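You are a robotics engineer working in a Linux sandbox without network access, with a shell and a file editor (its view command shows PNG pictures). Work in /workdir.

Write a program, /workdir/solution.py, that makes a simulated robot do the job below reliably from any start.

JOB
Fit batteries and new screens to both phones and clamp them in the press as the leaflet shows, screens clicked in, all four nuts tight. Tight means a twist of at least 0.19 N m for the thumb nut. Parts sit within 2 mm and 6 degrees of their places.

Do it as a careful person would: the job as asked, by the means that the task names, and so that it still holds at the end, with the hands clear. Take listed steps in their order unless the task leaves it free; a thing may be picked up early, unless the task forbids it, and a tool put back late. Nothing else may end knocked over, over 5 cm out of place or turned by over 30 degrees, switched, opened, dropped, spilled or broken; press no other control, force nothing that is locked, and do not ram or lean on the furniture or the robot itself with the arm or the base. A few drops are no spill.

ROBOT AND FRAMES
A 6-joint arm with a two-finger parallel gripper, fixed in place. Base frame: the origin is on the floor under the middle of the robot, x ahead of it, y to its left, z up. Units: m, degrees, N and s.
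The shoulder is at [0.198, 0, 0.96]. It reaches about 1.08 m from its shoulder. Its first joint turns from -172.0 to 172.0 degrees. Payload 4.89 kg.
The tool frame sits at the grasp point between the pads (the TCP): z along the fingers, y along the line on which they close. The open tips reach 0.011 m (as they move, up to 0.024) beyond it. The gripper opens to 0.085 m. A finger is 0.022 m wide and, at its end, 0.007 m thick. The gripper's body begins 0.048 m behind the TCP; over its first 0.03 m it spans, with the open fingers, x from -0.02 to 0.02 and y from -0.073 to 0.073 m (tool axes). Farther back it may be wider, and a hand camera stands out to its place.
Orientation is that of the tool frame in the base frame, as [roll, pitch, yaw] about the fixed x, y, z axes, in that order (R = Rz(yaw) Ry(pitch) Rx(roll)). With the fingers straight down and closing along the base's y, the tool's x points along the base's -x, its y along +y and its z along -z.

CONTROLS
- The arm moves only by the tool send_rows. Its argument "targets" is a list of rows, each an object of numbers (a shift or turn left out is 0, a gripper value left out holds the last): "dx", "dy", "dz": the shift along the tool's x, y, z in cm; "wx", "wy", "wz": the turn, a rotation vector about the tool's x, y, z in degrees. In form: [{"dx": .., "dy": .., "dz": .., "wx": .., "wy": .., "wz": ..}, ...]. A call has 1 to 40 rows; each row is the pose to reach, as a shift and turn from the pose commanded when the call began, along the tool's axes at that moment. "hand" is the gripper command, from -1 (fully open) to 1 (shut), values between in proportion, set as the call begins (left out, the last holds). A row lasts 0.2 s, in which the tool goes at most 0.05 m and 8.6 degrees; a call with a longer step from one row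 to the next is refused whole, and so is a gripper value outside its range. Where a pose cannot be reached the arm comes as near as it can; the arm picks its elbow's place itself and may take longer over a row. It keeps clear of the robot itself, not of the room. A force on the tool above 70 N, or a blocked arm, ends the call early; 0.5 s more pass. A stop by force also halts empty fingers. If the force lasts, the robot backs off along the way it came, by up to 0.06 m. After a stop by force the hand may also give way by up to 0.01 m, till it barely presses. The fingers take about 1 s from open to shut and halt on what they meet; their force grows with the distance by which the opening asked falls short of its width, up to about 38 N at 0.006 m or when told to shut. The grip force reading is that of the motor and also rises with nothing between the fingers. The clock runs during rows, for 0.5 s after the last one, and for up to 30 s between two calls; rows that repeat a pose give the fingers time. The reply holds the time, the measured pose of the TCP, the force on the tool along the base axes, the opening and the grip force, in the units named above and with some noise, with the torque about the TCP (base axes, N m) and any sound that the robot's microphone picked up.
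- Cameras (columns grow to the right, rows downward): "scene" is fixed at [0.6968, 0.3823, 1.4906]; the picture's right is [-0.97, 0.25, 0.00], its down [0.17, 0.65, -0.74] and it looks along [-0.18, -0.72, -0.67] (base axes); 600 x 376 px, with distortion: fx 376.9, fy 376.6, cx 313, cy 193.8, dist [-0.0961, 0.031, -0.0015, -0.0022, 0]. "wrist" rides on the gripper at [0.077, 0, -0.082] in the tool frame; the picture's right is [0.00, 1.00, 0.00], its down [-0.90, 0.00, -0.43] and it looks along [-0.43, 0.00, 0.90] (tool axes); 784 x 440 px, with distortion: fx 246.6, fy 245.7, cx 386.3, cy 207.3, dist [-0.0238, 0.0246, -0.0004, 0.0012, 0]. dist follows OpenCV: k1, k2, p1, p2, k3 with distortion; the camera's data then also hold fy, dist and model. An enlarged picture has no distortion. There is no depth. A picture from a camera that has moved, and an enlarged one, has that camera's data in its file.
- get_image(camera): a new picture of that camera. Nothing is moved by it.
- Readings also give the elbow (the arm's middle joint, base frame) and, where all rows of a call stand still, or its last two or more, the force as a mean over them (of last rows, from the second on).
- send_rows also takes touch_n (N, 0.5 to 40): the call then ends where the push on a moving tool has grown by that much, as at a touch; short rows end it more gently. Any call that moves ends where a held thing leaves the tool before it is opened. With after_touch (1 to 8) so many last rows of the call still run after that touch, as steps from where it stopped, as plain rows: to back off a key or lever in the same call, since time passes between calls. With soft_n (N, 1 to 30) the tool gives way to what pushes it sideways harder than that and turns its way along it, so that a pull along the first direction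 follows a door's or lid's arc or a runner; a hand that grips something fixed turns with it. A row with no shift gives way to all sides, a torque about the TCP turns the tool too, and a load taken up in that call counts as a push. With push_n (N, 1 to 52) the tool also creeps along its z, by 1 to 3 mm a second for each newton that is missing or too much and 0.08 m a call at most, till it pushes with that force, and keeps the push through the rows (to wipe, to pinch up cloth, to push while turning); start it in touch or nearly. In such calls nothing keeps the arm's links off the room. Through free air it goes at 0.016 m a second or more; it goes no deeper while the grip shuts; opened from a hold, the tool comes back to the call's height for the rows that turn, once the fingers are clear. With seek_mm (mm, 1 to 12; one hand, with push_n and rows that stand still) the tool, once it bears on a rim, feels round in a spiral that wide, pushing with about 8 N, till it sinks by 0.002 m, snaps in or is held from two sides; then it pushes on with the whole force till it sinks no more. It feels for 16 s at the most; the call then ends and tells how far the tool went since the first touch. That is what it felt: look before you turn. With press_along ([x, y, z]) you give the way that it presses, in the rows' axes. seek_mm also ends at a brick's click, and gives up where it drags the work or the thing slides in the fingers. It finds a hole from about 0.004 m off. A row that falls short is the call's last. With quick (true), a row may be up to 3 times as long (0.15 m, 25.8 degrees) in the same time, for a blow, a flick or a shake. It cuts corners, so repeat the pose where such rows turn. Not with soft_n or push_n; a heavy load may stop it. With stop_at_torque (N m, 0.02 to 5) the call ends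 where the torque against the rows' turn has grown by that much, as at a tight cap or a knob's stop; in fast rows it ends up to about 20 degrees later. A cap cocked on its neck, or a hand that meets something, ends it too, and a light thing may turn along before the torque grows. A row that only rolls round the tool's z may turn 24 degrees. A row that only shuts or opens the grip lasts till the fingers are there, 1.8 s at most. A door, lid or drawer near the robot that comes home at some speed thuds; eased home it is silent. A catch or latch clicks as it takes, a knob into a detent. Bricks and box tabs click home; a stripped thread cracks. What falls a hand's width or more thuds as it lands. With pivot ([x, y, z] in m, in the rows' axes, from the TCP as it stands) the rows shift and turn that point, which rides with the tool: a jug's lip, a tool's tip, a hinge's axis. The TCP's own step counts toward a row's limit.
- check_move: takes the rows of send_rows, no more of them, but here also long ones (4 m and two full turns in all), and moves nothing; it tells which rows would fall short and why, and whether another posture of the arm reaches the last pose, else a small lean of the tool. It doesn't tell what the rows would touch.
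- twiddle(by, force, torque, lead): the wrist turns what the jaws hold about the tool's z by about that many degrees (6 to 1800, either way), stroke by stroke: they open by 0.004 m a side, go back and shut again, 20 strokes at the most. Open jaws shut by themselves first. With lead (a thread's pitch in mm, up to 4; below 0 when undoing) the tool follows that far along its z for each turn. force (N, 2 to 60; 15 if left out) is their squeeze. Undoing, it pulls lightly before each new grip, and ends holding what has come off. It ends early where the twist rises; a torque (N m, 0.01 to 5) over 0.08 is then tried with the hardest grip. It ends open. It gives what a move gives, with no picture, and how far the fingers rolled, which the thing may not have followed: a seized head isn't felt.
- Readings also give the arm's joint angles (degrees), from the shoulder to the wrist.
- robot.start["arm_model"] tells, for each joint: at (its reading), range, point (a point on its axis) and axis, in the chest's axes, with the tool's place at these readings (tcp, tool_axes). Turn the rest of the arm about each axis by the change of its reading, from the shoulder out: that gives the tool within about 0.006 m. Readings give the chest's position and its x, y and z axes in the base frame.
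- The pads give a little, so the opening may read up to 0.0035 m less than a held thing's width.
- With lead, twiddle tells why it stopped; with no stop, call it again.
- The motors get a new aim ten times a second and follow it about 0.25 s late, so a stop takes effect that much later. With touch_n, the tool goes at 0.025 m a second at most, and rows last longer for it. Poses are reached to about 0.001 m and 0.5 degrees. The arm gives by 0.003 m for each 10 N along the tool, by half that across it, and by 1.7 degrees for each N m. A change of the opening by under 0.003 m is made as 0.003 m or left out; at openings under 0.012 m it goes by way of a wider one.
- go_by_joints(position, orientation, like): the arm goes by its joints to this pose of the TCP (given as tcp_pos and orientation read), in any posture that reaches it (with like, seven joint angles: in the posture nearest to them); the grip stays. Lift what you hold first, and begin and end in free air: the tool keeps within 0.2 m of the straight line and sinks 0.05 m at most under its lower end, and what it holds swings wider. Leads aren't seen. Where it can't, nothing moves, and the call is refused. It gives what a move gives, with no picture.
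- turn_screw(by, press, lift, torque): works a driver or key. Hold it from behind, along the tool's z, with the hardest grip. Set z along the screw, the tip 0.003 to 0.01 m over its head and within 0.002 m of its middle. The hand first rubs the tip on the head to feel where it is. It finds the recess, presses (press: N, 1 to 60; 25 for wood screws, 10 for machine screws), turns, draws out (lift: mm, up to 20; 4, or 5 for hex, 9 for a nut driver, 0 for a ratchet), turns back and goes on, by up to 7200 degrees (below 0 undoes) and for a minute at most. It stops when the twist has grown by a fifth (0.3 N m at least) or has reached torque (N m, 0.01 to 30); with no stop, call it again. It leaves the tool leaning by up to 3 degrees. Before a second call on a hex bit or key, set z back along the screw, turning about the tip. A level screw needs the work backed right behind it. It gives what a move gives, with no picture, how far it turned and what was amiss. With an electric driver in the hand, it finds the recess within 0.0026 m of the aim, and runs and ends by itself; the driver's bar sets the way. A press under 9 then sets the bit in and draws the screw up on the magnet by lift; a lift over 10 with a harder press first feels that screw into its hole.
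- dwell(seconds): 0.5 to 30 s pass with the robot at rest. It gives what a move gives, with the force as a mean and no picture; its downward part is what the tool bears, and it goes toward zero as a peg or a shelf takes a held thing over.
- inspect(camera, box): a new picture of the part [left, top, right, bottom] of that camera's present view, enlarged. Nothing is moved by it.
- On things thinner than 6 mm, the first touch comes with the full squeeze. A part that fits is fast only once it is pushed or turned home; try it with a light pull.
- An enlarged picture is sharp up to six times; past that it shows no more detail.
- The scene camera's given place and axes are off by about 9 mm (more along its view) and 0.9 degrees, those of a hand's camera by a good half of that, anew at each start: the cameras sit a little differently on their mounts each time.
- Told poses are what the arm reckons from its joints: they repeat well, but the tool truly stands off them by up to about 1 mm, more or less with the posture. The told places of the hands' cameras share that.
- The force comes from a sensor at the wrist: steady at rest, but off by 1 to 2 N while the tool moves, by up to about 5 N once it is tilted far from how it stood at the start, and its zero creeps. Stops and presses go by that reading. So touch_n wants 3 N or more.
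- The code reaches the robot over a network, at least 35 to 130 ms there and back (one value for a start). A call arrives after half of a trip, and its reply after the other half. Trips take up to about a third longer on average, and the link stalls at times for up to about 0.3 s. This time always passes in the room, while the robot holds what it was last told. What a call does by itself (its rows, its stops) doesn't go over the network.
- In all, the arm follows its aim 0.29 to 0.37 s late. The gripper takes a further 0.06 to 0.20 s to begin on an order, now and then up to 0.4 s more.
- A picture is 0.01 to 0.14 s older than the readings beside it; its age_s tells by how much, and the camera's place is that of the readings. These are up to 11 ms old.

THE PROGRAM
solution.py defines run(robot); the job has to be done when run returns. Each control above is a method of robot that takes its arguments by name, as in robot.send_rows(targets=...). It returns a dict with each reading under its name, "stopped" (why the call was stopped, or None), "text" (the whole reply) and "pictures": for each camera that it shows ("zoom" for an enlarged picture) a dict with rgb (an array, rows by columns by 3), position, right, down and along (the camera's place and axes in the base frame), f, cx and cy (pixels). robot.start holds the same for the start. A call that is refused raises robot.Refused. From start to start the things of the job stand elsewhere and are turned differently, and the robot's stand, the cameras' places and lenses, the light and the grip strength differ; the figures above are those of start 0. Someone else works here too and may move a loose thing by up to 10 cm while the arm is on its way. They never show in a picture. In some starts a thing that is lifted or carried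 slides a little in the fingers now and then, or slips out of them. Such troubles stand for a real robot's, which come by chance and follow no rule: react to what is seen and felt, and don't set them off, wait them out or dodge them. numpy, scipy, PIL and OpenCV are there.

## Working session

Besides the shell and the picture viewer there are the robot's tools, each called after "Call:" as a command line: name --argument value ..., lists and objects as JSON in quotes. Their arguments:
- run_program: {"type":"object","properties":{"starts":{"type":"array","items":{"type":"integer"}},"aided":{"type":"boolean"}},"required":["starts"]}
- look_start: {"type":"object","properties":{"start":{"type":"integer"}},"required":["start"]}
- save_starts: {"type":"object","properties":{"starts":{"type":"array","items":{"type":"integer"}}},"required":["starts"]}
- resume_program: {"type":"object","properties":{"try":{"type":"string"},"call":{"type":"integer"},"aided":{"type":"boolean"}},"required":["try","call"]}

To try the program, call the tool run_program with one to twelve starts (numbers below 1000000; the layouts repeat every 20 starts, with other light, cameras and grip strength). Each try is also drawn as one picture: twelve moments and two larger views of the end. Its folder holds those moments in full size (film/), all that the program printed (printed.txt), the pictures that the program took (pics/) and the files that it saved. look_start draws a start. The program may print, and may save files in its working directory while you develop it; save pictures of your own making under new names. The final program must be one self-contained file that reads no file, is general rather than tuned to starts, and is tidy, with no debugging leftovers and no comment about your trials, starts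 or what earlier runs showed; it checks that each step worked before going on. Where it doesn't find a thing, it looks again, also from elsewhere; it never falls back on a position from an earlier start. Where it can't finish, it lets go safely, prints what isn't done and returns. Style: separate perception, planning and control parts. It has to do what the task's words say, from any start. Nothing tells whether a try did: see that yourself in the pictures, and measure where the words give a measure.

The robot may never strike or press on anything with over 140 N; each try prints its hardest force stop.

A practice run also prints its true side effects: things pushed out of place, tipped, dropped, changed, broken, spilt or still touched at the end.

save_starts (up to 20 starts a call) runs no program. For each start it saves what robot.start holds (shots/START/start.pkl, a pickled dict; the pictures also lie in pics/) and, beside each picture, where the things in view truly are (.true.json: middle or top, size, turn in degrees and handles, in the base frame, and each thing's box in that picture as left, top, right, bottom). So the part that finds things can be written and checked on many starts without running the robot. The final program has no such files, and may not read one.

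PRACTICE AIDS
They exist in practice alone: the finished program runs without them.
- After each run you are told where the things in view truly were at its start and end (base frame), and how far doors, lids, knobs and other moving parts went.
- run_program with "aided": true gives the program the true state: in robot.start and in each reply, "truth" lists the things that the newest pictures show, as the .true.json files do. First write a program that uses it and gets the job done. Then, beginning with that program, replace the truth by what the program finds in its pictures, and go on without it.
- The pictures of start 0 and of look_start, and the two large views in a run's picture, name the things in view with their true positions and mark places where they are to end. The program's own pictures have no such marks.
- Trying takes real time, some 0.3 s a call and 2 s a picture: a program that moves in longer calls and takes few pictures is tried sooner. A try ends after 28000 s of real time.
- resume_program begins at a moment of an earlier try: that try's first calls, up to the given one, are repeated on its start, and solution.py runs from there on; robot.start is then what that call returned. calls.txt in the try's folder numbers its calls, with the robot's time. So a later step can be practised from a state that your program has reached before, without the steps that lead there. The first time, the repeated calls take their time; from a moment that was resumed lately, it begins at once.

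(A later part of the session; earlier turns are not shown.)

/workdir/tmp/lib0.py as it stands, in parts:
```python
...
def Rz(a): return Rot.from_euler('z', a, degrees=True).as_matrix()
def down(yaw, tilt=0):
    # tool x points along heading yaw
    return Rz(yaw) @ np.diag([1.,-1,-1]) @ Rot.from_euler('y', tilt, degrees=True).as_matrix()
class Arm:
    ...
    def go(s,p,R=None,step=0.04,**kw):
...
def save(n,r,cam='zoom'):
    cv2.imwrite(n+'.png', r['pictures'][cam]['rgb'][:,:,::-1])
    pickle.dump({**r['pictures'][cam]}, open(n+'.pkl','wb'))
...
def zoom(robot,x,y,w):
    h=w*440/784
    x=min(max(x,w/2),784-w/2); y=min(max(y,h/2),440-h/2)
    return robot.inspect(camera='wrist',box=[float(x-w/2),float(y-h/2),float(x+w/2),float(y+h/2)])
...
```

View /workdir/tmp/a.png

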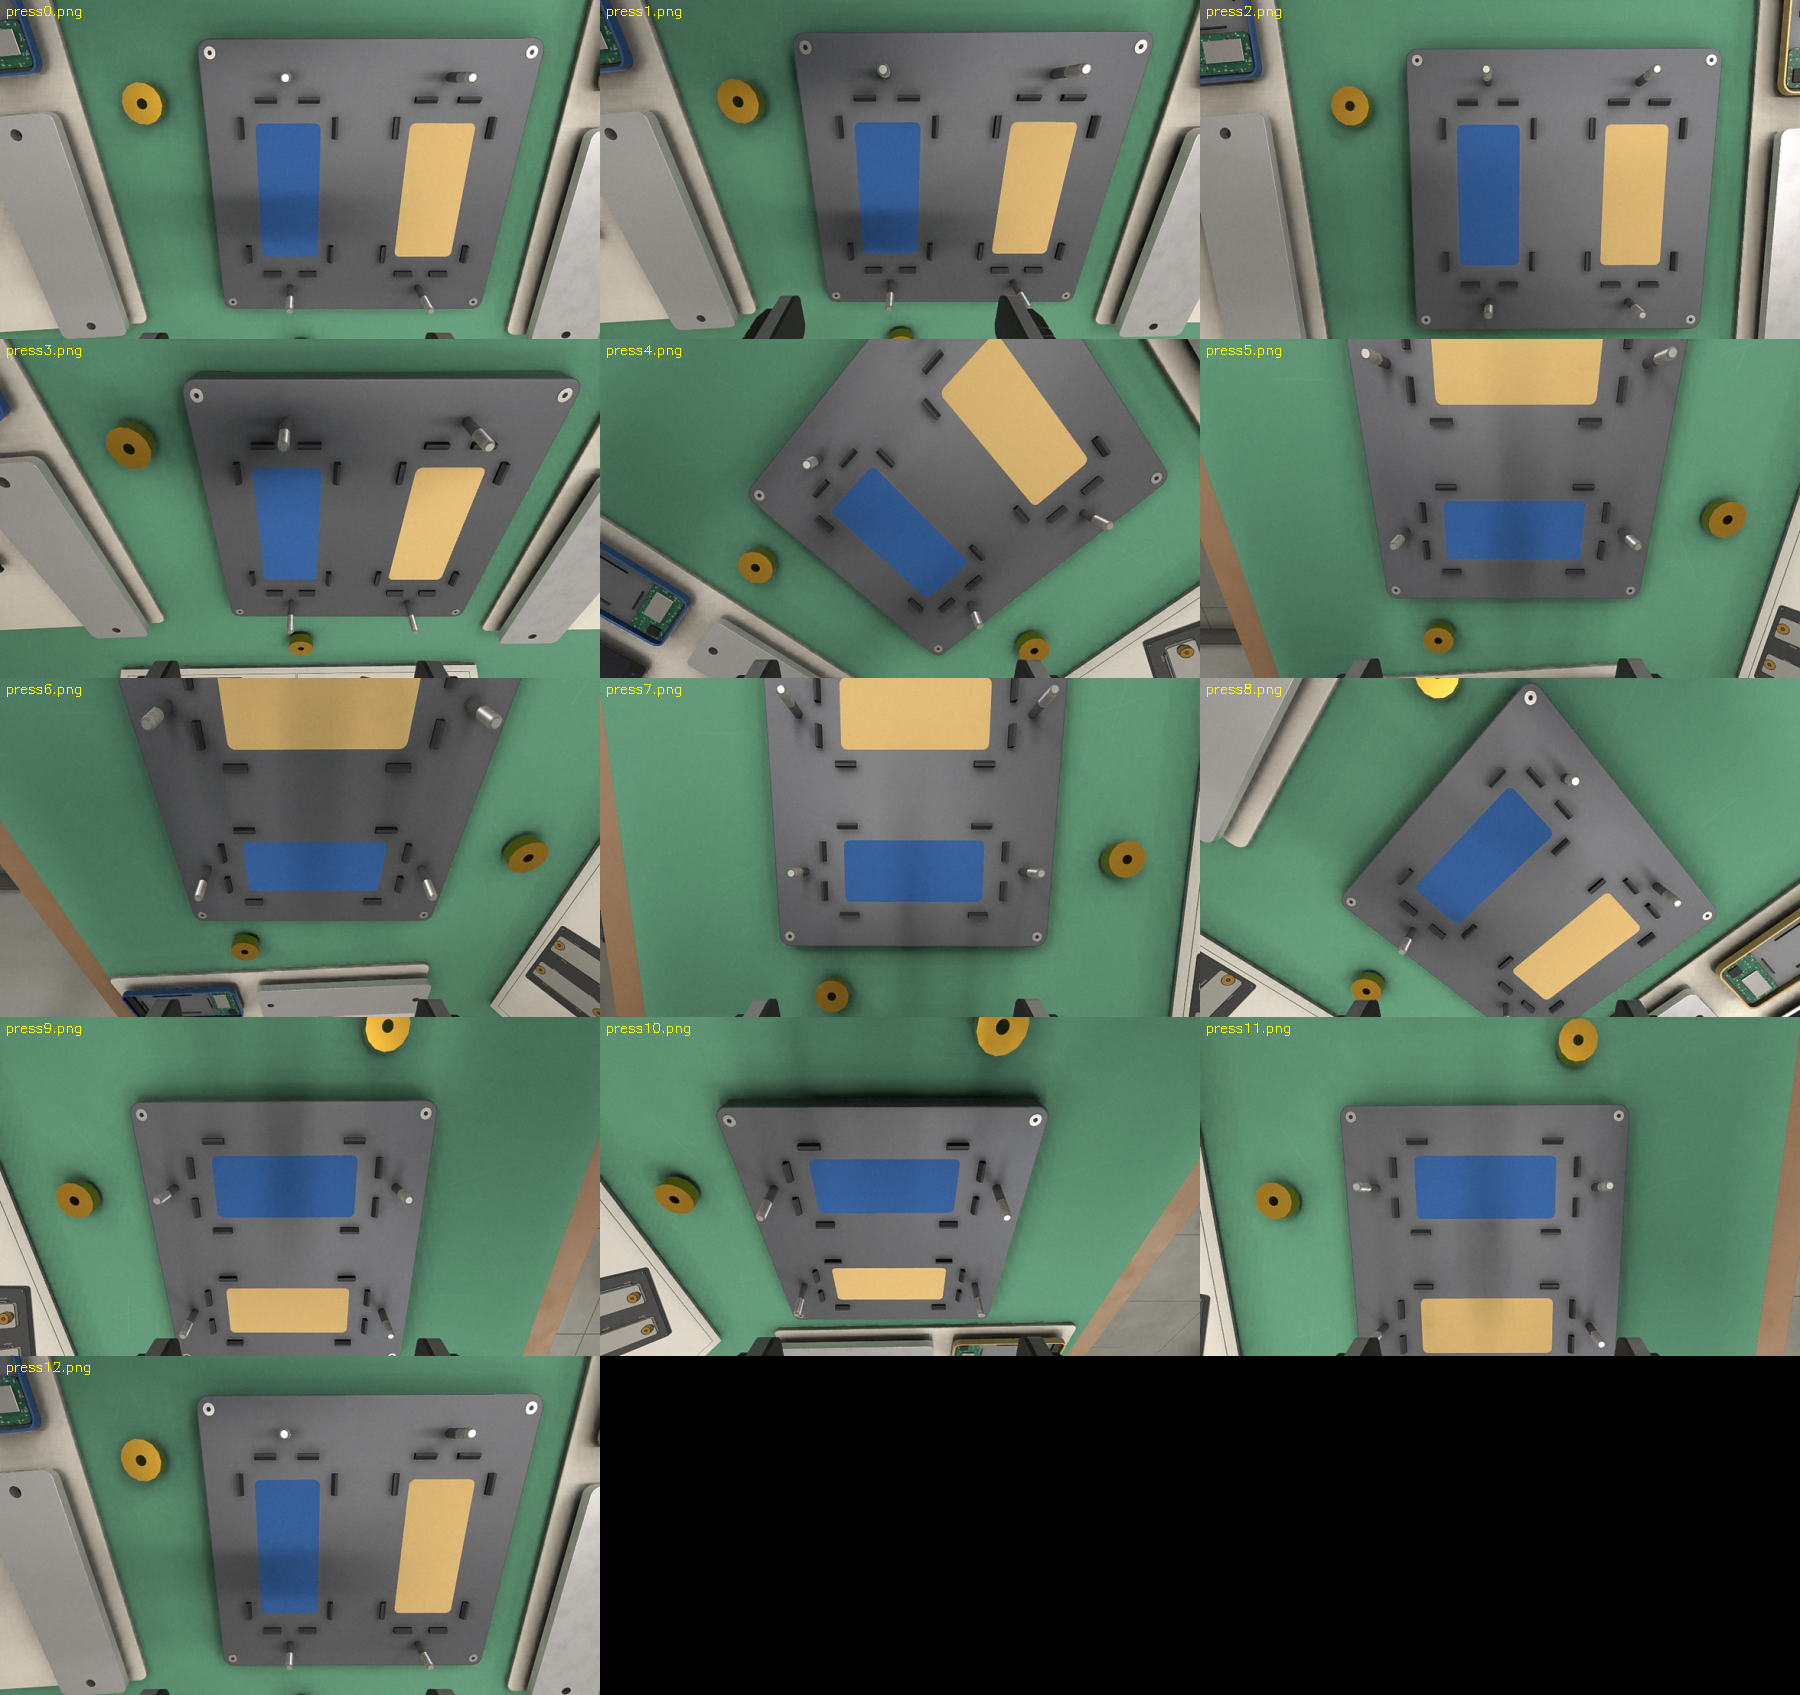

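View /workdir/tmp/b.png

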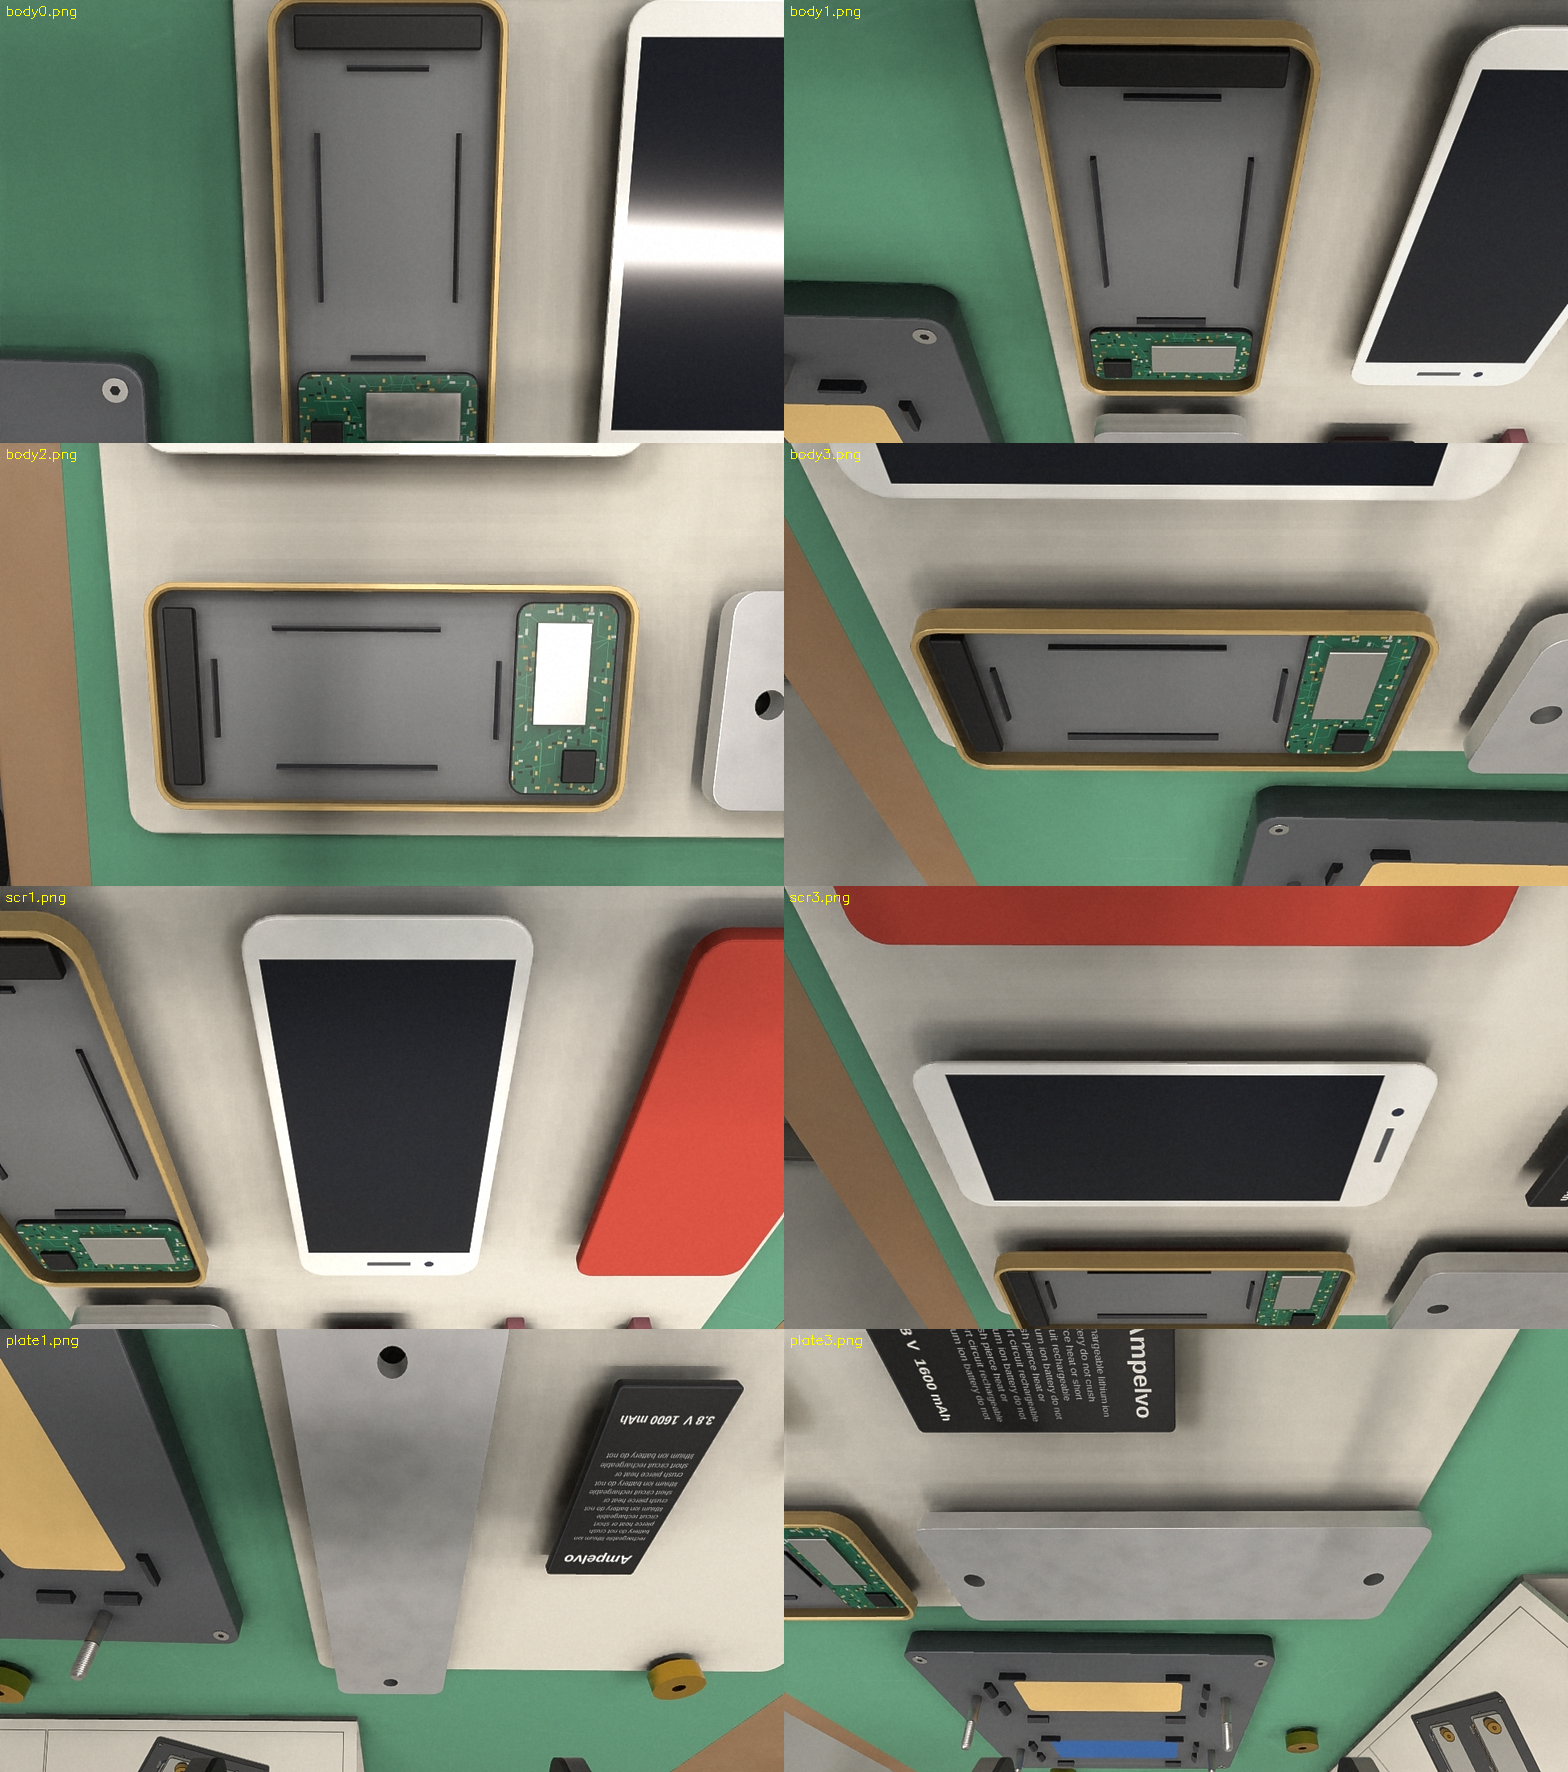

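```bash
cd /workdir; cat > tmp/ba.py <<'E'
import numpy as np, cv2, pickle,sys
from scipy.spatial.transform import Rotation as Rot
from scipy.optimize import least_squares
from scipy.ndimage import map_coordinates, gaussian_filter1d
np.set_printoptions(precision=3,suppress=True,linewidth=200)
D='runs/006_start0/'
V=[pickle.load(open(D+f'press{i}.pkl','rb')) for i in range(13)]
def camRT(v,he):
    R=np.stack([v['right'],v['down'],v['along']],1); u,_,w=np.linalg.svd(R); R=u@w
    return R@Rot.from_rotvec(he[3:6]).as_matrix(), v['position']+R@he[:3]
def proj(v,he,P,ex=(0,0,0)):
    R,t=camRT(v,he); d=(P-t)@R
    return np.stack([v['cx']+ex[0]+v['f']*(1+ex[2])*d[:,0]/d[:,2], v['cy']+ex[1]+v['f']*(1+ex[2])*d[:,1]/d[:,2]],1)
def back(v,he,uv,z):
    R,t=camRT(v,he); d=np.c_[(uv[:,0]-v['cx'])/v['f'],(uv[:,1]-v['cy'])/v['f'],np.ones(len(uv))]@R.T
    return t+d*((z-t[2])/d[:,2])[:,None]
def rectify(v,he,c,yaw,z,sx,sy,res=0.0002):
    xs=np.arange(-sx,sx,res); ys=np.arange(sy,-sy,-res)
    X,Y=np.meshgrid(xs,ys); ca,sa=np.cos(yaw),np.sin(yaw)
    P=np.c_[c[0]+ca*X.ravel()-sa*Y.ravel(),c[1]+sa*X.ravel()+ca*Y.ravel(),np.full(X.size,z)]
    uv=(proj(v,he,P)+OFF).astype(np.float32).reshape(*X.shape,2)
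    return cv2.remap(v['rgb'],uv[...,0],uv[...,1],cv2.INTER_CUBIC)
OFF=0
if __name__=='__main__':
    he=np.zeros(6)
    for v in V[:3]:
        im=v['rgb'].astype(int)
        for m in [(im[...,2]-im[...,0]>50)&(im[...,2]>im[...,1]+20),(im[...,0]-im[...,2]>70)&(im[...,2]>70)]:
            cs,_=cv2.findContours(m.astype(np.uint8),0,1); c=max(cs,key=cv2.contourArea)[:,0]
            P=back(v,he,c.astype(float),0.756); print(cv2.minAreaRect((P[:,:2]*1000).astype(np.float32)))
    def model(g):
        w,h,s=g; P=[];N=[]
        for sx in (-1,1):
            for t in np.linspace(-0.42,0.42,25):
                for k in (-1,1): P.append([sx*s+k*w/2,t*h,0]);N.append([k,0,0])
            for t in np.linspace(-0.35,0.35,12):
                for k in (-1,1): P.append([sx*s+t*w,k*h/2,0]);N.append([0,k,0])
        return np.array(P),np.array(N,float)
    x=np.r_[np.zeros(6),0.563,-0.468,0.756,np.radians(-135),0.044,0.1,0.05,0,0,0,0,0]
    def world(x):
        P,N=model(x[10:13]); R=Rot.from_euler('xyz',[x[16],x[17],x[9]]).as_matrix()
        return P@R.T+x[6:9],N@R.T
    for it,rng in enumerate([25,15,8,4,3,3]):
        P,N=world(x); obs=[]
        for v in V:
            uv=proj(v,x[:6],P,x[13:16]); T=np.cross(N,[0,0,1]); t=proj(v,x[:6],P+1e-4*T,x[13:16])-uv; t/=np.linalg.norm(t,axis=1)[:,None]
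            n=np.c_[t[:,1],-t[:,0]]; n*=np.sign(((proj(v,x[:6],P+1e-4*N,x[13:16])-uv)*n).sum(1))[:,None]
            s=np.arange(-rng-3,rng+3.01,0.25)
            S=uv[:,None]+n[:,None]*s[None,:,None]
            im=v['rgb'].astype(float)
            ch=np.abs(im[...,0]-im[...,2])
            ch=im[...,0]*.3+im[...,1]*.59+im[...,2]*.11 if 0 else ch
            pr=np.mean([map_coordinates(ch,[S[...,1]+k*t[:,1:2],S[...,0]+k*t[:,0:1]],order=1,cval=np.nan) for k in (-2,-1,0,1,2)],0)
            g=-gaussian_filter1d(pr,3,axis=1,order=1)[:,12:-12]; ok=np.isfinite(g).all(1); g=np.nan_to_num(g)
            k=g.argmax(1).clip(1,g.shape[1]-2); i=np.arange(len(k)); a,b,c=g[i,k-1],g[i,k],g[i,k+1]
            d=s[12:-12][k]+0.25*(a-c)/(2*(a-2*b+c)-1e-9)
            ok&=(b>2)&(np.abs(d)<rng)
            obs.append((ok,(uv+n*d[:,None])[ok],n[ok]))
        def res(x,sep=False):
            P,N=world(x)
            r=[((proj(v,x[:6],P[ok],x[13:16])-q)*n).sum(1) for v,(ok,q,n) in zip(V,obs)]
            return r if sep else np.concatenate(r+[x[13:18]*np.array([1,1,100,100,100])*(100 if it<3 else 0.01)])
        x=least_squares(res,x,loss='soft_l1',f_scale=1,x_scale='jac').x
        print(it,'he',x[:3]*1e3,np.degrees(x[3:6]),'press',x[6:9]*1e3,np.degrees(x[[16,17,9]]),x[10:13]*1e3,x[13:16],np.array([np.std(r) for r in res(x,1)]))
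    np.save('tmp/x0.npy',x)
    # per-view free pose
    P,N=world(x)
    for v,(ok,q,n) in zip(V,obs):
        f=lambda h:((proj(v,x[:6]+h,P[ok],x[13:16])-q)*n).sum(1)
        h=least_squares(f,np.zeros(6),loss='soft_l1').x
        g=lambda h:((proj(v,x[:6],P[ok]+h,x[13:16])-q)*n).sum(1)
        h2=least_squares(g,np.zeros(3),loss='soft_l1').x
        print(h[:3]*1e3,np.degrees(h[3:]),round(f(h).std(),3),h2*1e3,round(g(h2).std(),3),v['f'],v['q'])
E
python3 tmp/ba.py
```

```text
((556.5905151367188, -502.70965576171875), (42.81206512451172, 96.27676391601562), 44.92295837402344)
((628.0774536132812, -431.43560791015625), (42.43063735961914, 96.40950012207031), 45.0937385559082)
((556.410400390625, -502.59490966796875), (42.24480056762695, 94.90513610839844), 44.99728012084961)
((627.07666015625, -432.1116027832031), (41.91195297241211, 95.0107650756836), 45.10374069213867)
((557.4413452148438, -503.0916748046875), (42.37743377685547, 96.22494506835938), 44.88230895996094)
((628.4896240234375, -431.89031982421875), (42.245140075683594, 95.85979461669922), 45.0508918762207)
0 he [ 14.339  20.704 -96.379] [ 1.814 -2.422  1.663] press [ 602.026 -456.644  748.351] [   0.      -0.    -137.521] [ 58.914 139.157  70.041] [ 0.  0. -0.] [  nan   nan   nan 0.44  0.    7.502 1.079 1.262 1.522 0.949 1.768 1.219   nan]
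1 he [ 2.373 -5.272 -9.71 ] [ 0.141 -0.317  0.027] press [ 589.336 -460.847  753.742] [   0.       0.002 -135.112] [ 44.191 100.277  52.073] [-0. -0.  0.] [0.17  0.748 0.215 0.254 0.182 0.475 0.193 0.286 0.218 0.315 0.214 0.177 0.219]
2 he [ 2.368 -5.209 -9.847] [ 0.148 -0.315  0.023] press [ 589.351 -460.832  753.752] [   0.       0.002 -135.105] [ 44.217 100.344  52.1  ] [-0. -0.  0.] [0.175 0.162 0.147 0.213 0.161 0.477 0.201 0.214 0.195 0.312 0.21  0.155 0.229]
3 he [ 1.42  -5.567 -9.764] [ 0.19  -0.313 -0.061] press [ 589.168 -460.792  753.746] [   0.092    0.13  -134.965] [ 44.072 100.068  51.952] [-1.882 -0.755  0.002] [0.146 0.16  0.12  0.187 0.137 0.442 0.158 0.236 0.159 0.25  0.134 0.125 0.217]
4 he [ 1.428 -5.564 -9.764] [ 0.189 -0.313 -0.061] press [ 589.17  -460.791  753.747] [   0.09     0.13  -134.965] [ 44.075 100.073  51.954] [-1.87  -0.742  0.002] [0.145 0.161 0.12  0.187 0.137 0.442 0.157 0.237 0.16  0.25  0.135 0.126 0.217]
5 he [ 1.428 -5.564 -9.764] [ 0.189 -0.313 -0.061] press [ 589.17  -460.791  753.747] [   0.09     0.13  -134.965] [ 44.075 100.073  51.954] [-1.87  -0.742  0.002] [0.145 0.161 0.12  0.187 0.137 0.442 0.157 0.237 0.16  0.25  0.135 0.126 0.217]
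[-0.212 -0.444  0.071] [-0.11   0.051  0.004] 0.07 [-0.1    0.058  0.   ] 0.079 483.1 [-55.7, 32.7, 0.0, 79.5, 112.3, 90.0, -10.7]
[-0.306 -0.052 -0.207] [-0.044  0.06   0.013] 0.066 [ 0.05   0.052 -0.303] 0.072 373.4 [-55.4, 37.9, 0.0, 80.2, 118.1, 90.0, -10.4]
[ 0.202 -0.134 -0.466] [-0.046 -0.044 -0.003] 0.078 [ 0.004  0.06  -0.388] 0.078 556.6 [-54.3, 47.7, 0.0, 46.6, 79.4, 92.2, -9.0]
[-0.62   0.024  0.182] [0.019 0.1   0.066] 0.049 [0.065 0.101 0.012] 0.075 446.8 [-58.1, 22.8, 0.0, 107.4, 149.9, 85.6, -12.4]
[-0.256 -0.252  0.067] [-0.07   0.064  0.008] 0.059 [-0.017  0.092  0.059] 0.07 446.8 [-56.9, 33.5, 0.0, 81.5, 115.2, 90.0, 33.1]
[-0.557 -0.903 -0.171] [-0.152  0.149  0.058] 0.089 [-0.268 -0.071  0.058] 0.102 446.8 [-57.7, 32.0, 0.0, 83.9, 115.7, 89.8, 77.3]
[0.194 0.149 0.111] [ 0.034 -0.008 -0.041] 0.063 [-0.021  0.12   0.071] 0.075 446.8 [-46.2, 34.3, 0.0, 82.9, 117.5, 110.1, 88.9]
[-0.346 -0.644 -0.389] [-0.155  0.04  -0.004] 0.081 [ 0.117 -0.139 -0.149] 0.095 446.6 [-65.8, 33.6, 0.0, 82.7, 110.8, 76.1, 68.4]
[ 0.165 -0.032  0.056] [ 0.004 -0.008  0.021] 0.062 [ 0.011 -0.135  0.072] 0.067 446.9 [-54.6, 33.8, 0.0, 80.9, 114.7, 89.8, -54.7]
[-0.041  0.01   0.181] [-0.     0.055  0.022] 0.085 [ 0.096 -0.224  0.175] 0.086 446.8 [-54.2, 31.7, 0.0, 84.3, 116.2, 90.0, -99.0]
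[-0.138 -0.325  0.332] [-0.055  0.033  0.015] 0.117 [-0.067 -0.119  0.205] 0.121 446.6 [-65.2, 33.2, 0.0, 82.4, 108.3, 71.4, -111.4]
[-1.705  0.709 -0.177] [0.142 0.378 0.073] 0.085 [-0.    -0.049 -0.094] 0.102 446.8 [-45.7, 34.5, 0.0, 82.9, 117.5, 105.0, -90.6]
[-0.235 -0.507 -0.084] [-0.097  0.016  0.024] 0.065 [ 0.135  0.073 -0.059] 0.072 483.1 [-55.7, 32.8, 0.0, 79.5, 112.2, 90.0, -10.6]
numpy/_core/_methods.py:222: RuntimeWarning: Degrees of freedom <= 0 for slice
  ret = _var(a, axis=axis, dtype=dtype, out=out, ddof=ddof,
numpy/_core/_methods.py:180: RuntimeWarning: invalid value encountered in divide
  arrmean = um.true_divide(arrmean, div, out=arrmean,
numpy/_core/_methods.py:214: RuntimeWarning: invalid value encountered in scalar divide
  ret = ret.dtype.type(ret / rcount)
```

```bash
cd /workdir; cat > tmp/meas.py <<'E'
import sys; sys.path.insert(0,'tmp')
from ba import *
import ba
x=np.load('tmp/x0.npy'); he=x[:6]; ex=x[13:16]
def rect(v,c,yaw,z,x0,x1,y0,y1,res):
    xs=np.arange(x0,x1,res); ys=np.arange(y1,y0,-res)
    X,Y=np.meshgrid(xs,ys); ca,sa=np.cos(yaw),np.sin(yaw)
    P=np.c_[c[0]+(ca*X.ravel()-sa*Y.ravel())/1e3,c[1]+(sa*X.ravel()+ca*Y.ravel())/1e3,np.full(X.size,z)]
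    uv=(proj(v,he,P,ex)).astype(np.float32).reshape(*X.shape,2)
    im=cv2.remap(v['rgb'],uv[...,0],uv[...,1],cv2.INTER_CUBIC)[...,::-1].copy()
    ov=im.copy()
    for g in range(-200,200,10):
        u=int(round((g-x0)/res)); w=int(round((y1-g)/res))
        cv2.line(ov,(u,0),(u,5000),(0,255,255),1); cv2.line(ov,(0,w),(5000,w),(0,255,255),1)
    im=cv2.addWeighted(im,0.75,ov,0.25,0)
    for g in range(-200,200,10):
        u=int(round((g-x0)/res)); w=int(round((y1-g)/res))
        cv2.putText(im,str(g),(u+1,12),0,0.4,(0,0,255)); cv2.putText(im,str(g),(0,w-1),0,0.4,(0,0,255))
    return im
def tri(pairs):
    def f(P): return np.concatenate([proj(v,he,P[None],ex)[0]-np.array(q) for v,q in pairs])
    s=least_squares(f,np.array([0.6,-0.4,0.76])); return s.x,s.fun
def topress(P): return Rot.from_euler('z',-x[9]).apply(P-x[6:9])*1e3
if __name__=='__main__':
    cv2.imwrite('tmp/a.png',rect(V[2],x[6:8],x[9],x[8],-120,120,-120,120,0.17))
    B=[pickle.load(open(D+f'body{i}.pkl','rb')) for i in range(4)]
    cv2.imwrite('tmp/b.png',np.hstack([rect(b,(0.619,-0.244),np.radians(-133),z,-35,35,-70,70,0.125) for b,z in [(B[2],0.760),(B[2],0.7555),(B[3],0.7555)]]))
    # stud tops: triangulate by hand-picked points (600-wide montage coordinates)
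    k=784/600
    for nm,pp in [('s1',[(0,(285.3,77.7)),(1,(283,70)),(2,(286,68.5)),(8,(375.5,103))]),('s2',[(0,(472.5,77.5)),(1,(486.5,69)),(2,(457.5,69)),(8,(477.5,225.5)),(7,(181,11.5))])]:
        P,r=tri([(V[i],np.array(q)*k) for i,q in pp]); print(nm,topress(P),r)
E
python3 tmp/meas.py
```

```text
s1 [ 51.81  -78.091  33.706] [-0.104  0.4   -0.189 -0.798  0.144  0.434  0.028  0.207]
s2 [-52.407 -77.931  33.27 ] [ 0.042  0.198 -0.268  0.04  -0.18  -0.149 -0.178 -0.309 -0.171 -0.616]
```

View /workdir/tmp/a.png

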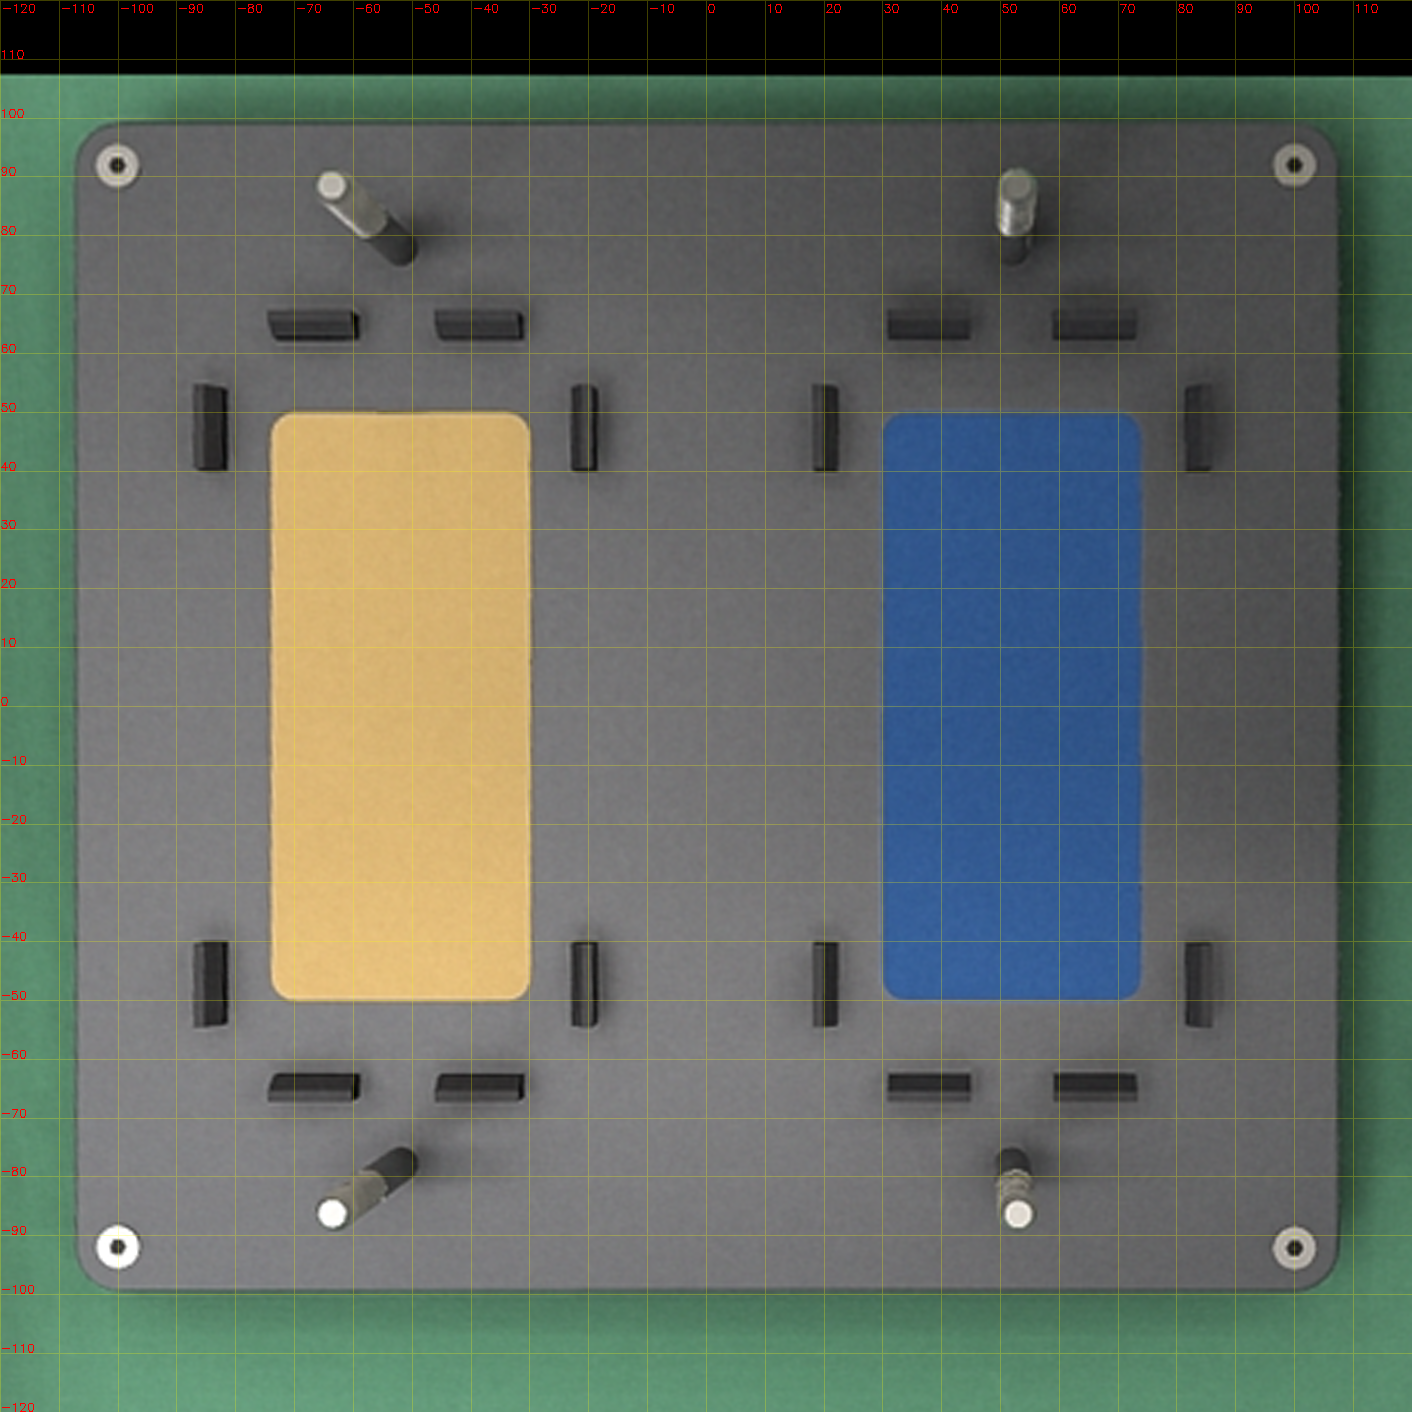

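View /workdir/tmp/b.png

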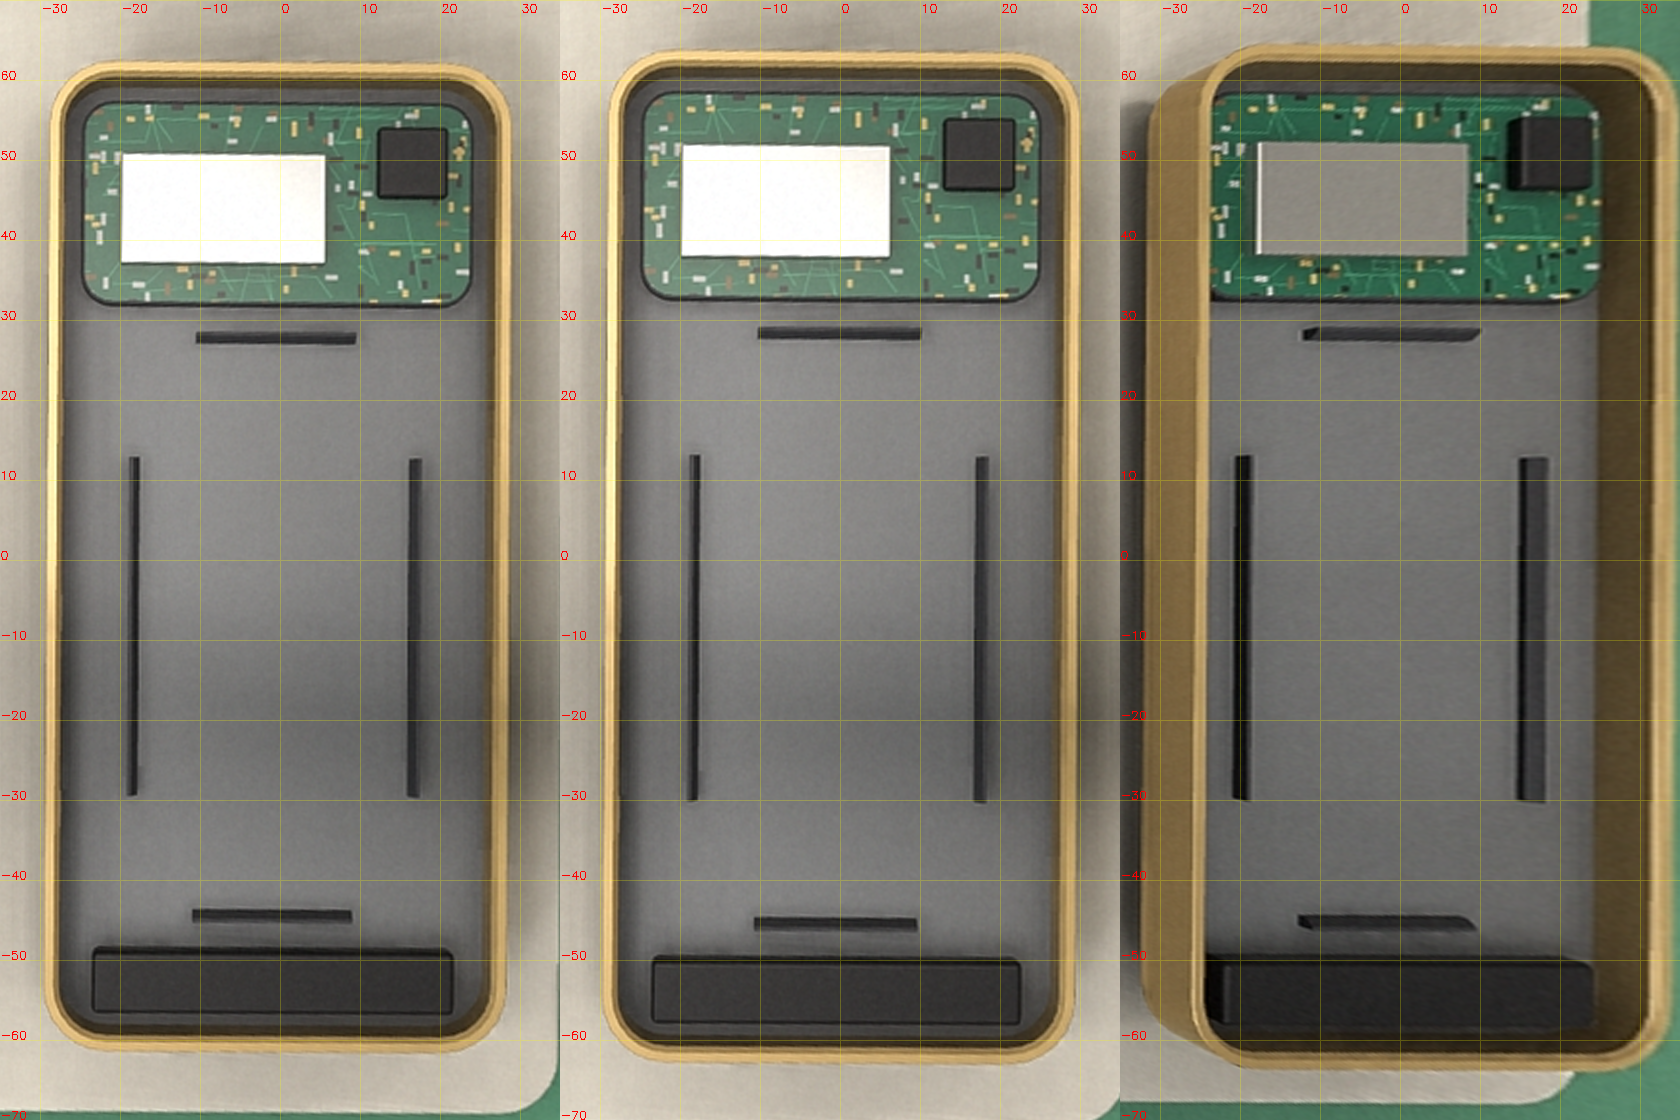

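```bash
cd /workdir; cat > tmp/lib1.py <<'E'
GAPS=[0,8.7,17.1,25.2,34.5,42.3,51.3,59.2,68.4,85.3]; EXT=[24.0,24.2,24.2,23.8,23.0,22.1,20.6,19.0,16.8,11.0]
def ext(g): return np.interp(g*1e3,GAPS,EXT)/1e3
def hand(g): return float(np.clip(1-2*g/0.0853,-1,1))
def short(r): return {k:r[k] for k in r if k in('clock','tcp_pos','orientation','wrist_force','ft_torque','finger_gap','grip_force','stopped') or k not in ('text','pictures','truth','joint angles','elbow','chest position','chest axes',"joints allow a turn about the tool's z of")}
def log(t,r): print(t,short(r))
PR=np.array([0.58917,-0.46079,0.7537]); PY=-134.97
def press(x,y,z): return PR+Rz(PY)@np.array([x,y,z])/1e3
def fine(a,p,R):
    a.go(p,R)
    for k in range(3):
        if np.linalg.norm(a.p-p)<0.00025 and np.linalg.norm(Rot.from_matrix(a.R.T@R).as_rotvec(degrees=True))<0.15: break
        a.go(p,R)
def grip(a,h,n=5):
    a.last=a.r.send_rows(targets=[{}]*n,hand=h); return a.last
def snap(a,name,w=480,x=392,y=240):
    z=zoom(a.r,x,y,w); z['pictures']['zoom']['tcp']=a.p; z['pictures']['zoom']['R']=a.R; save(name,z)
def pick(a,name,P,yaw,width,tipz,squeeze=0.004,extra=0.012):
    R=down(yaw+270)
    p=np.array([P[0],P[1],tipz+ext(width)])
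    a.go(p+[0,0,0.07],R,hand=hand(width+extra)); fine(a,p+[0,0,0.02],R); fine(a,p,R)
    snap(a,name+'_pre')
    log(name+' at',a.last)
    log(name+' grip',grip(a,hand(width-squeeze)))
    a.go(p+[0,0,0.06],R,step=0.015); log(name+' lifted',a.last)
    snap(a,name+'_held')
def place(a,name,P,width,tipz,extra=0.006,touch=6,over=0.012,rel=True,yaw=None):
    R=down(PY+270 if yaw is None else yaw)
    p=np.array([P[0],P[1],tipz+ext(width)])
    a.go([p[0],p[1],max(a.p[2],p[2]+0.03)],R,step=0.03); fine(a,p+[0,0,over],R)
    snap(a,name+'_over')
    r=a.go(p-[0,0,0.003],R,step=0.0008,touch_n=touch); log(name+f' down (expected {p[2]:.4f})',r)
    snap(a,name+'_down')
    if rel:
        log(name+' open',grip(a,hand(width+extra)))
        a.go(a.p+[0,0,0.06],R,step=0.015)
        snap(a,name+'_left',260,392,140)
E
cat tmp/lib0.py tmp/lib1.py > solution.py; cat >> solution.py <<'E'
def run(robot):
    a=Arm(robot)
    r=a.go([0.55,-0.35,0.95],down(135))
    for i in range(4):
        r=robot.dwell(seconds=0.5); print(r['tcp_pos'],r['orientation'],r['wrist_force'],r['ft_torque'],r['finger_gap'])
        c=robot.get_image(camera='wrist')['pictures']['wrist']; print(c['position'],c['right'],c['along'])
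    pick(a,'body',[0.6186,-0.2435],-133.3,0.058,0.7545)
    place(a,'body',press(-52,0,0),0.058,0.7552)
    pick(a,'bat',[0.774,-0.284],-133.3,0.034,0.7552)
    place(a,'bat',press(-52,-9,0),0.034,0.7537+0.001+0.0022,extra=0.004)
    pick(a,'scr',[0.679,-0.180],-133.3,0.058,0.753)
    place(a,'scr',press(-52,0,0),0.058,0.7607)
E
```

```text
(no output)
```

Call:
run_program --starts '[0]' --aided true

```text
start 0: the program ran to its end; ended at 107 s after 81 calls; force stops 0; side effects: none; picture: runs/007_start0/film.png
truly, at the start (base frame, m): gold phone body middle [0.619, -0.244, 0.756], turned -133.0 degrees; slim battery middle [0.774, -0.284, 0.755], turned -133.0 degrees; silicone pad middle [0.74, -0.116, 0.755], turned -133.0 degrees; press plate middle [0.746, -0.365, 0.757], turned -133.0 degrees; washer middle [0.801, -0.226, 0.754], turned -133.0 degrees; washer middle [0.835, -0.19, 0.754], turned -133.0 degrees; blue phone body middle [0.32, -0.531, 0.756], turned -131.0 degrees; slim battery middle [0.375, -0.681, 0.755], turned -131.0 degrees; silicone pad middle [0.205, -0.664, 0.755], turned -131.0 degrees; press plate middle [0.453, -0.645, 0.757], turned -131.0 degrees; washer middle [0.321, -0.714, 0.754], turned -131.0 degrees; washer middle [0.288, -0.752, 0.754], turned -131.0 degrees; white screen middle [0.679, -0.18, 0.754], turned -133.0 degrees; thumb nut middle [0.912, -0.31, 0.752], turned 81.0 degrees; thumb nut middle [0.84, -0.059, 0.747], turned -150.0 degrees; black screen middle [0.263, -0.598, 0.754], turned -131.0 degrees
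truly, at the end (base frame, m): gold phone body middle [0.625, -0.424, 0.757], turned -135.0 degrees; slim battery middle [0.774, -0.284, 0.755], turned -133.0 degrees; silicone pad middle [0.74, -0.116, 0.755], turned -133.0 degrees; press plate middle [0.746, -0.365, 0.757], turned -133.0 degrees; washer middle [0.801, -0.226, 0.754], turned -133.0 degrees; washer middle [0.835, -0.19, 0.754], turned -133.0 degrees; blue phone body middle [0.32, -0.531, 0.756], turned -131.0 degrees; slim battery middle [0.375, -0.681, 0.755], turned -131.0 degrees; silicone pad middle [0.205, -0.664, 0.755], turned -131.0 degrees; press plate middle [0.453, -0.645, 0.757], turned -131.0 degrees; washer middle [0.321, -0.714, 0.754], turned -131.0 degrees; white screen middle [0.625, -0.424, 0.762], turned -135.0 degrees; thumb nut middle [0.912, -0.31, 0.752], turned 81.0 degrees; thumb nut middle [0.84, -0.059, 0.747], turned -150.0 degrees; black screen middle [0.263, -0.598, 0.754], turned -131.0 degrees; thumb nut middle [0.44, -0.521, 0.747], turned -152.0 degrees
p_pos': [0.7739, -0.2838, 0.8361], 'orientation': [179.6, 0.0, 136.5], 'wrist_force': [-0.4, 0.2, -0.4], 'ft_torque': [-0.02, -0.05, -0.02], 'finger_gap': 0.0304, 'grip_force': 0.1}
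bat down (expected 0.7799) {'stopped': "stopped in row 20: the force on the tool changed by as much as was asked; the commanded pose now lies on the row's line, as far along as the tool got", 'clock': 70.5, 'tcp_pos': [0.6197, -0.4174, 0.7807], 'orientation': [-179.9, -0.1, 135.2], 'wrist_force': [0.5, 0.8, 1.0], 'ft_torque': [-0.1, 0.07, 0.0], 'finger_gap': 0.0304, 'grip_force': 0.2, 'stopped in row 20': "the force on the tool changed by as much as was asked; the commanded pose now lies on the row's line, as far along as the tool got"}
bat open {'stopped': None, 'clock': 72.8, 'tcp_pos': [0.6197, -0.4174, 0.7808], 'orientation': [-179.9, 0.0, 135.2], 'wrist_force': [0.8, 0.7, 0.2], 'mean force': [0.69, 0.7, 0.31], 'ft_torque': [-0.08, 0.11, 0.01], 'finger_gap': 0.0383, 'grip_force': 0.1}
scr at {'stopped': None, 'clock': 86.2, 'tcp_pos': [0.6797, -0.1806, 0.7726], 'orientation': [-180.0, 0.0, 136.6], 'wrist_force': [-0.1, -0.4, 0.5], 'ft_torque': [0.06, -0.01, -0.01], 'finger_gap': 0.0705, 'grip_force': 0.0}
scr grip {'stopped': None, 'clock': 88.7, 'tcp_pos': [0.6796, -0.1806, 0.7728], 'orientation': [-180.0, 0.0, 136.6], 'wrist_force': [-0.1, -0.3, 1.2], 'mean force': [-0.18, -0.16, 0.64], 'ft_torque': [-0.05, -0.07, 0.0], 'finger_gap': 0.058, 'grip_force': 20.8}
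scr lifted {'stopped': None, 'clock': 90.5, 'tcp_pos': [0.6781, -0.1801, 0.8324], 'orientation': [-180.0, 0.0, 136.6], 'wrist_force': [0.2, 0.1, -0.5], 'ft_torque': [-0.02, 0.05, -0.03], 'finger_gap': 0.058, 'grip_force': 19.9}
scr down (expected 0.7799) {'stopped': "stopped in row 20: the force on the tool changed by as much as was asked; the commanded pose now lies on the row's line, as far along as the tool got", 'clock': 102.7, 'tcp_pos': [0.6261, -0.4241, 0.7809], 'orientation': [-179.9, -0.1, 135.2], 'wrist_force': [0.7, 0.2, 1.0], 'ft_torque': [-0.05, 0.11, 0.0], 'finger_gap': 0.058, 'grip_force': 20.5, 'stopped in row 20': "the force on the tool changed by as much as was asked; the commanded pose now lies on the row's line, as far along as the tool got"}
scr open {'stopped': None, 'clock': 104.8, 'tcp_pos': [0.6261, -0.4241, 0.7809], 'orientation': [-179.9, -0.1, 135.2], 'wrist_force': [0.7, 0.6, 0.2], 'mean force': [0.67, 0.46, 0.43], 'ft_torque': [-0.07, 0.1, 0.0], 'finger_gap': 0.0641, 'grip_force': 0.0}
```

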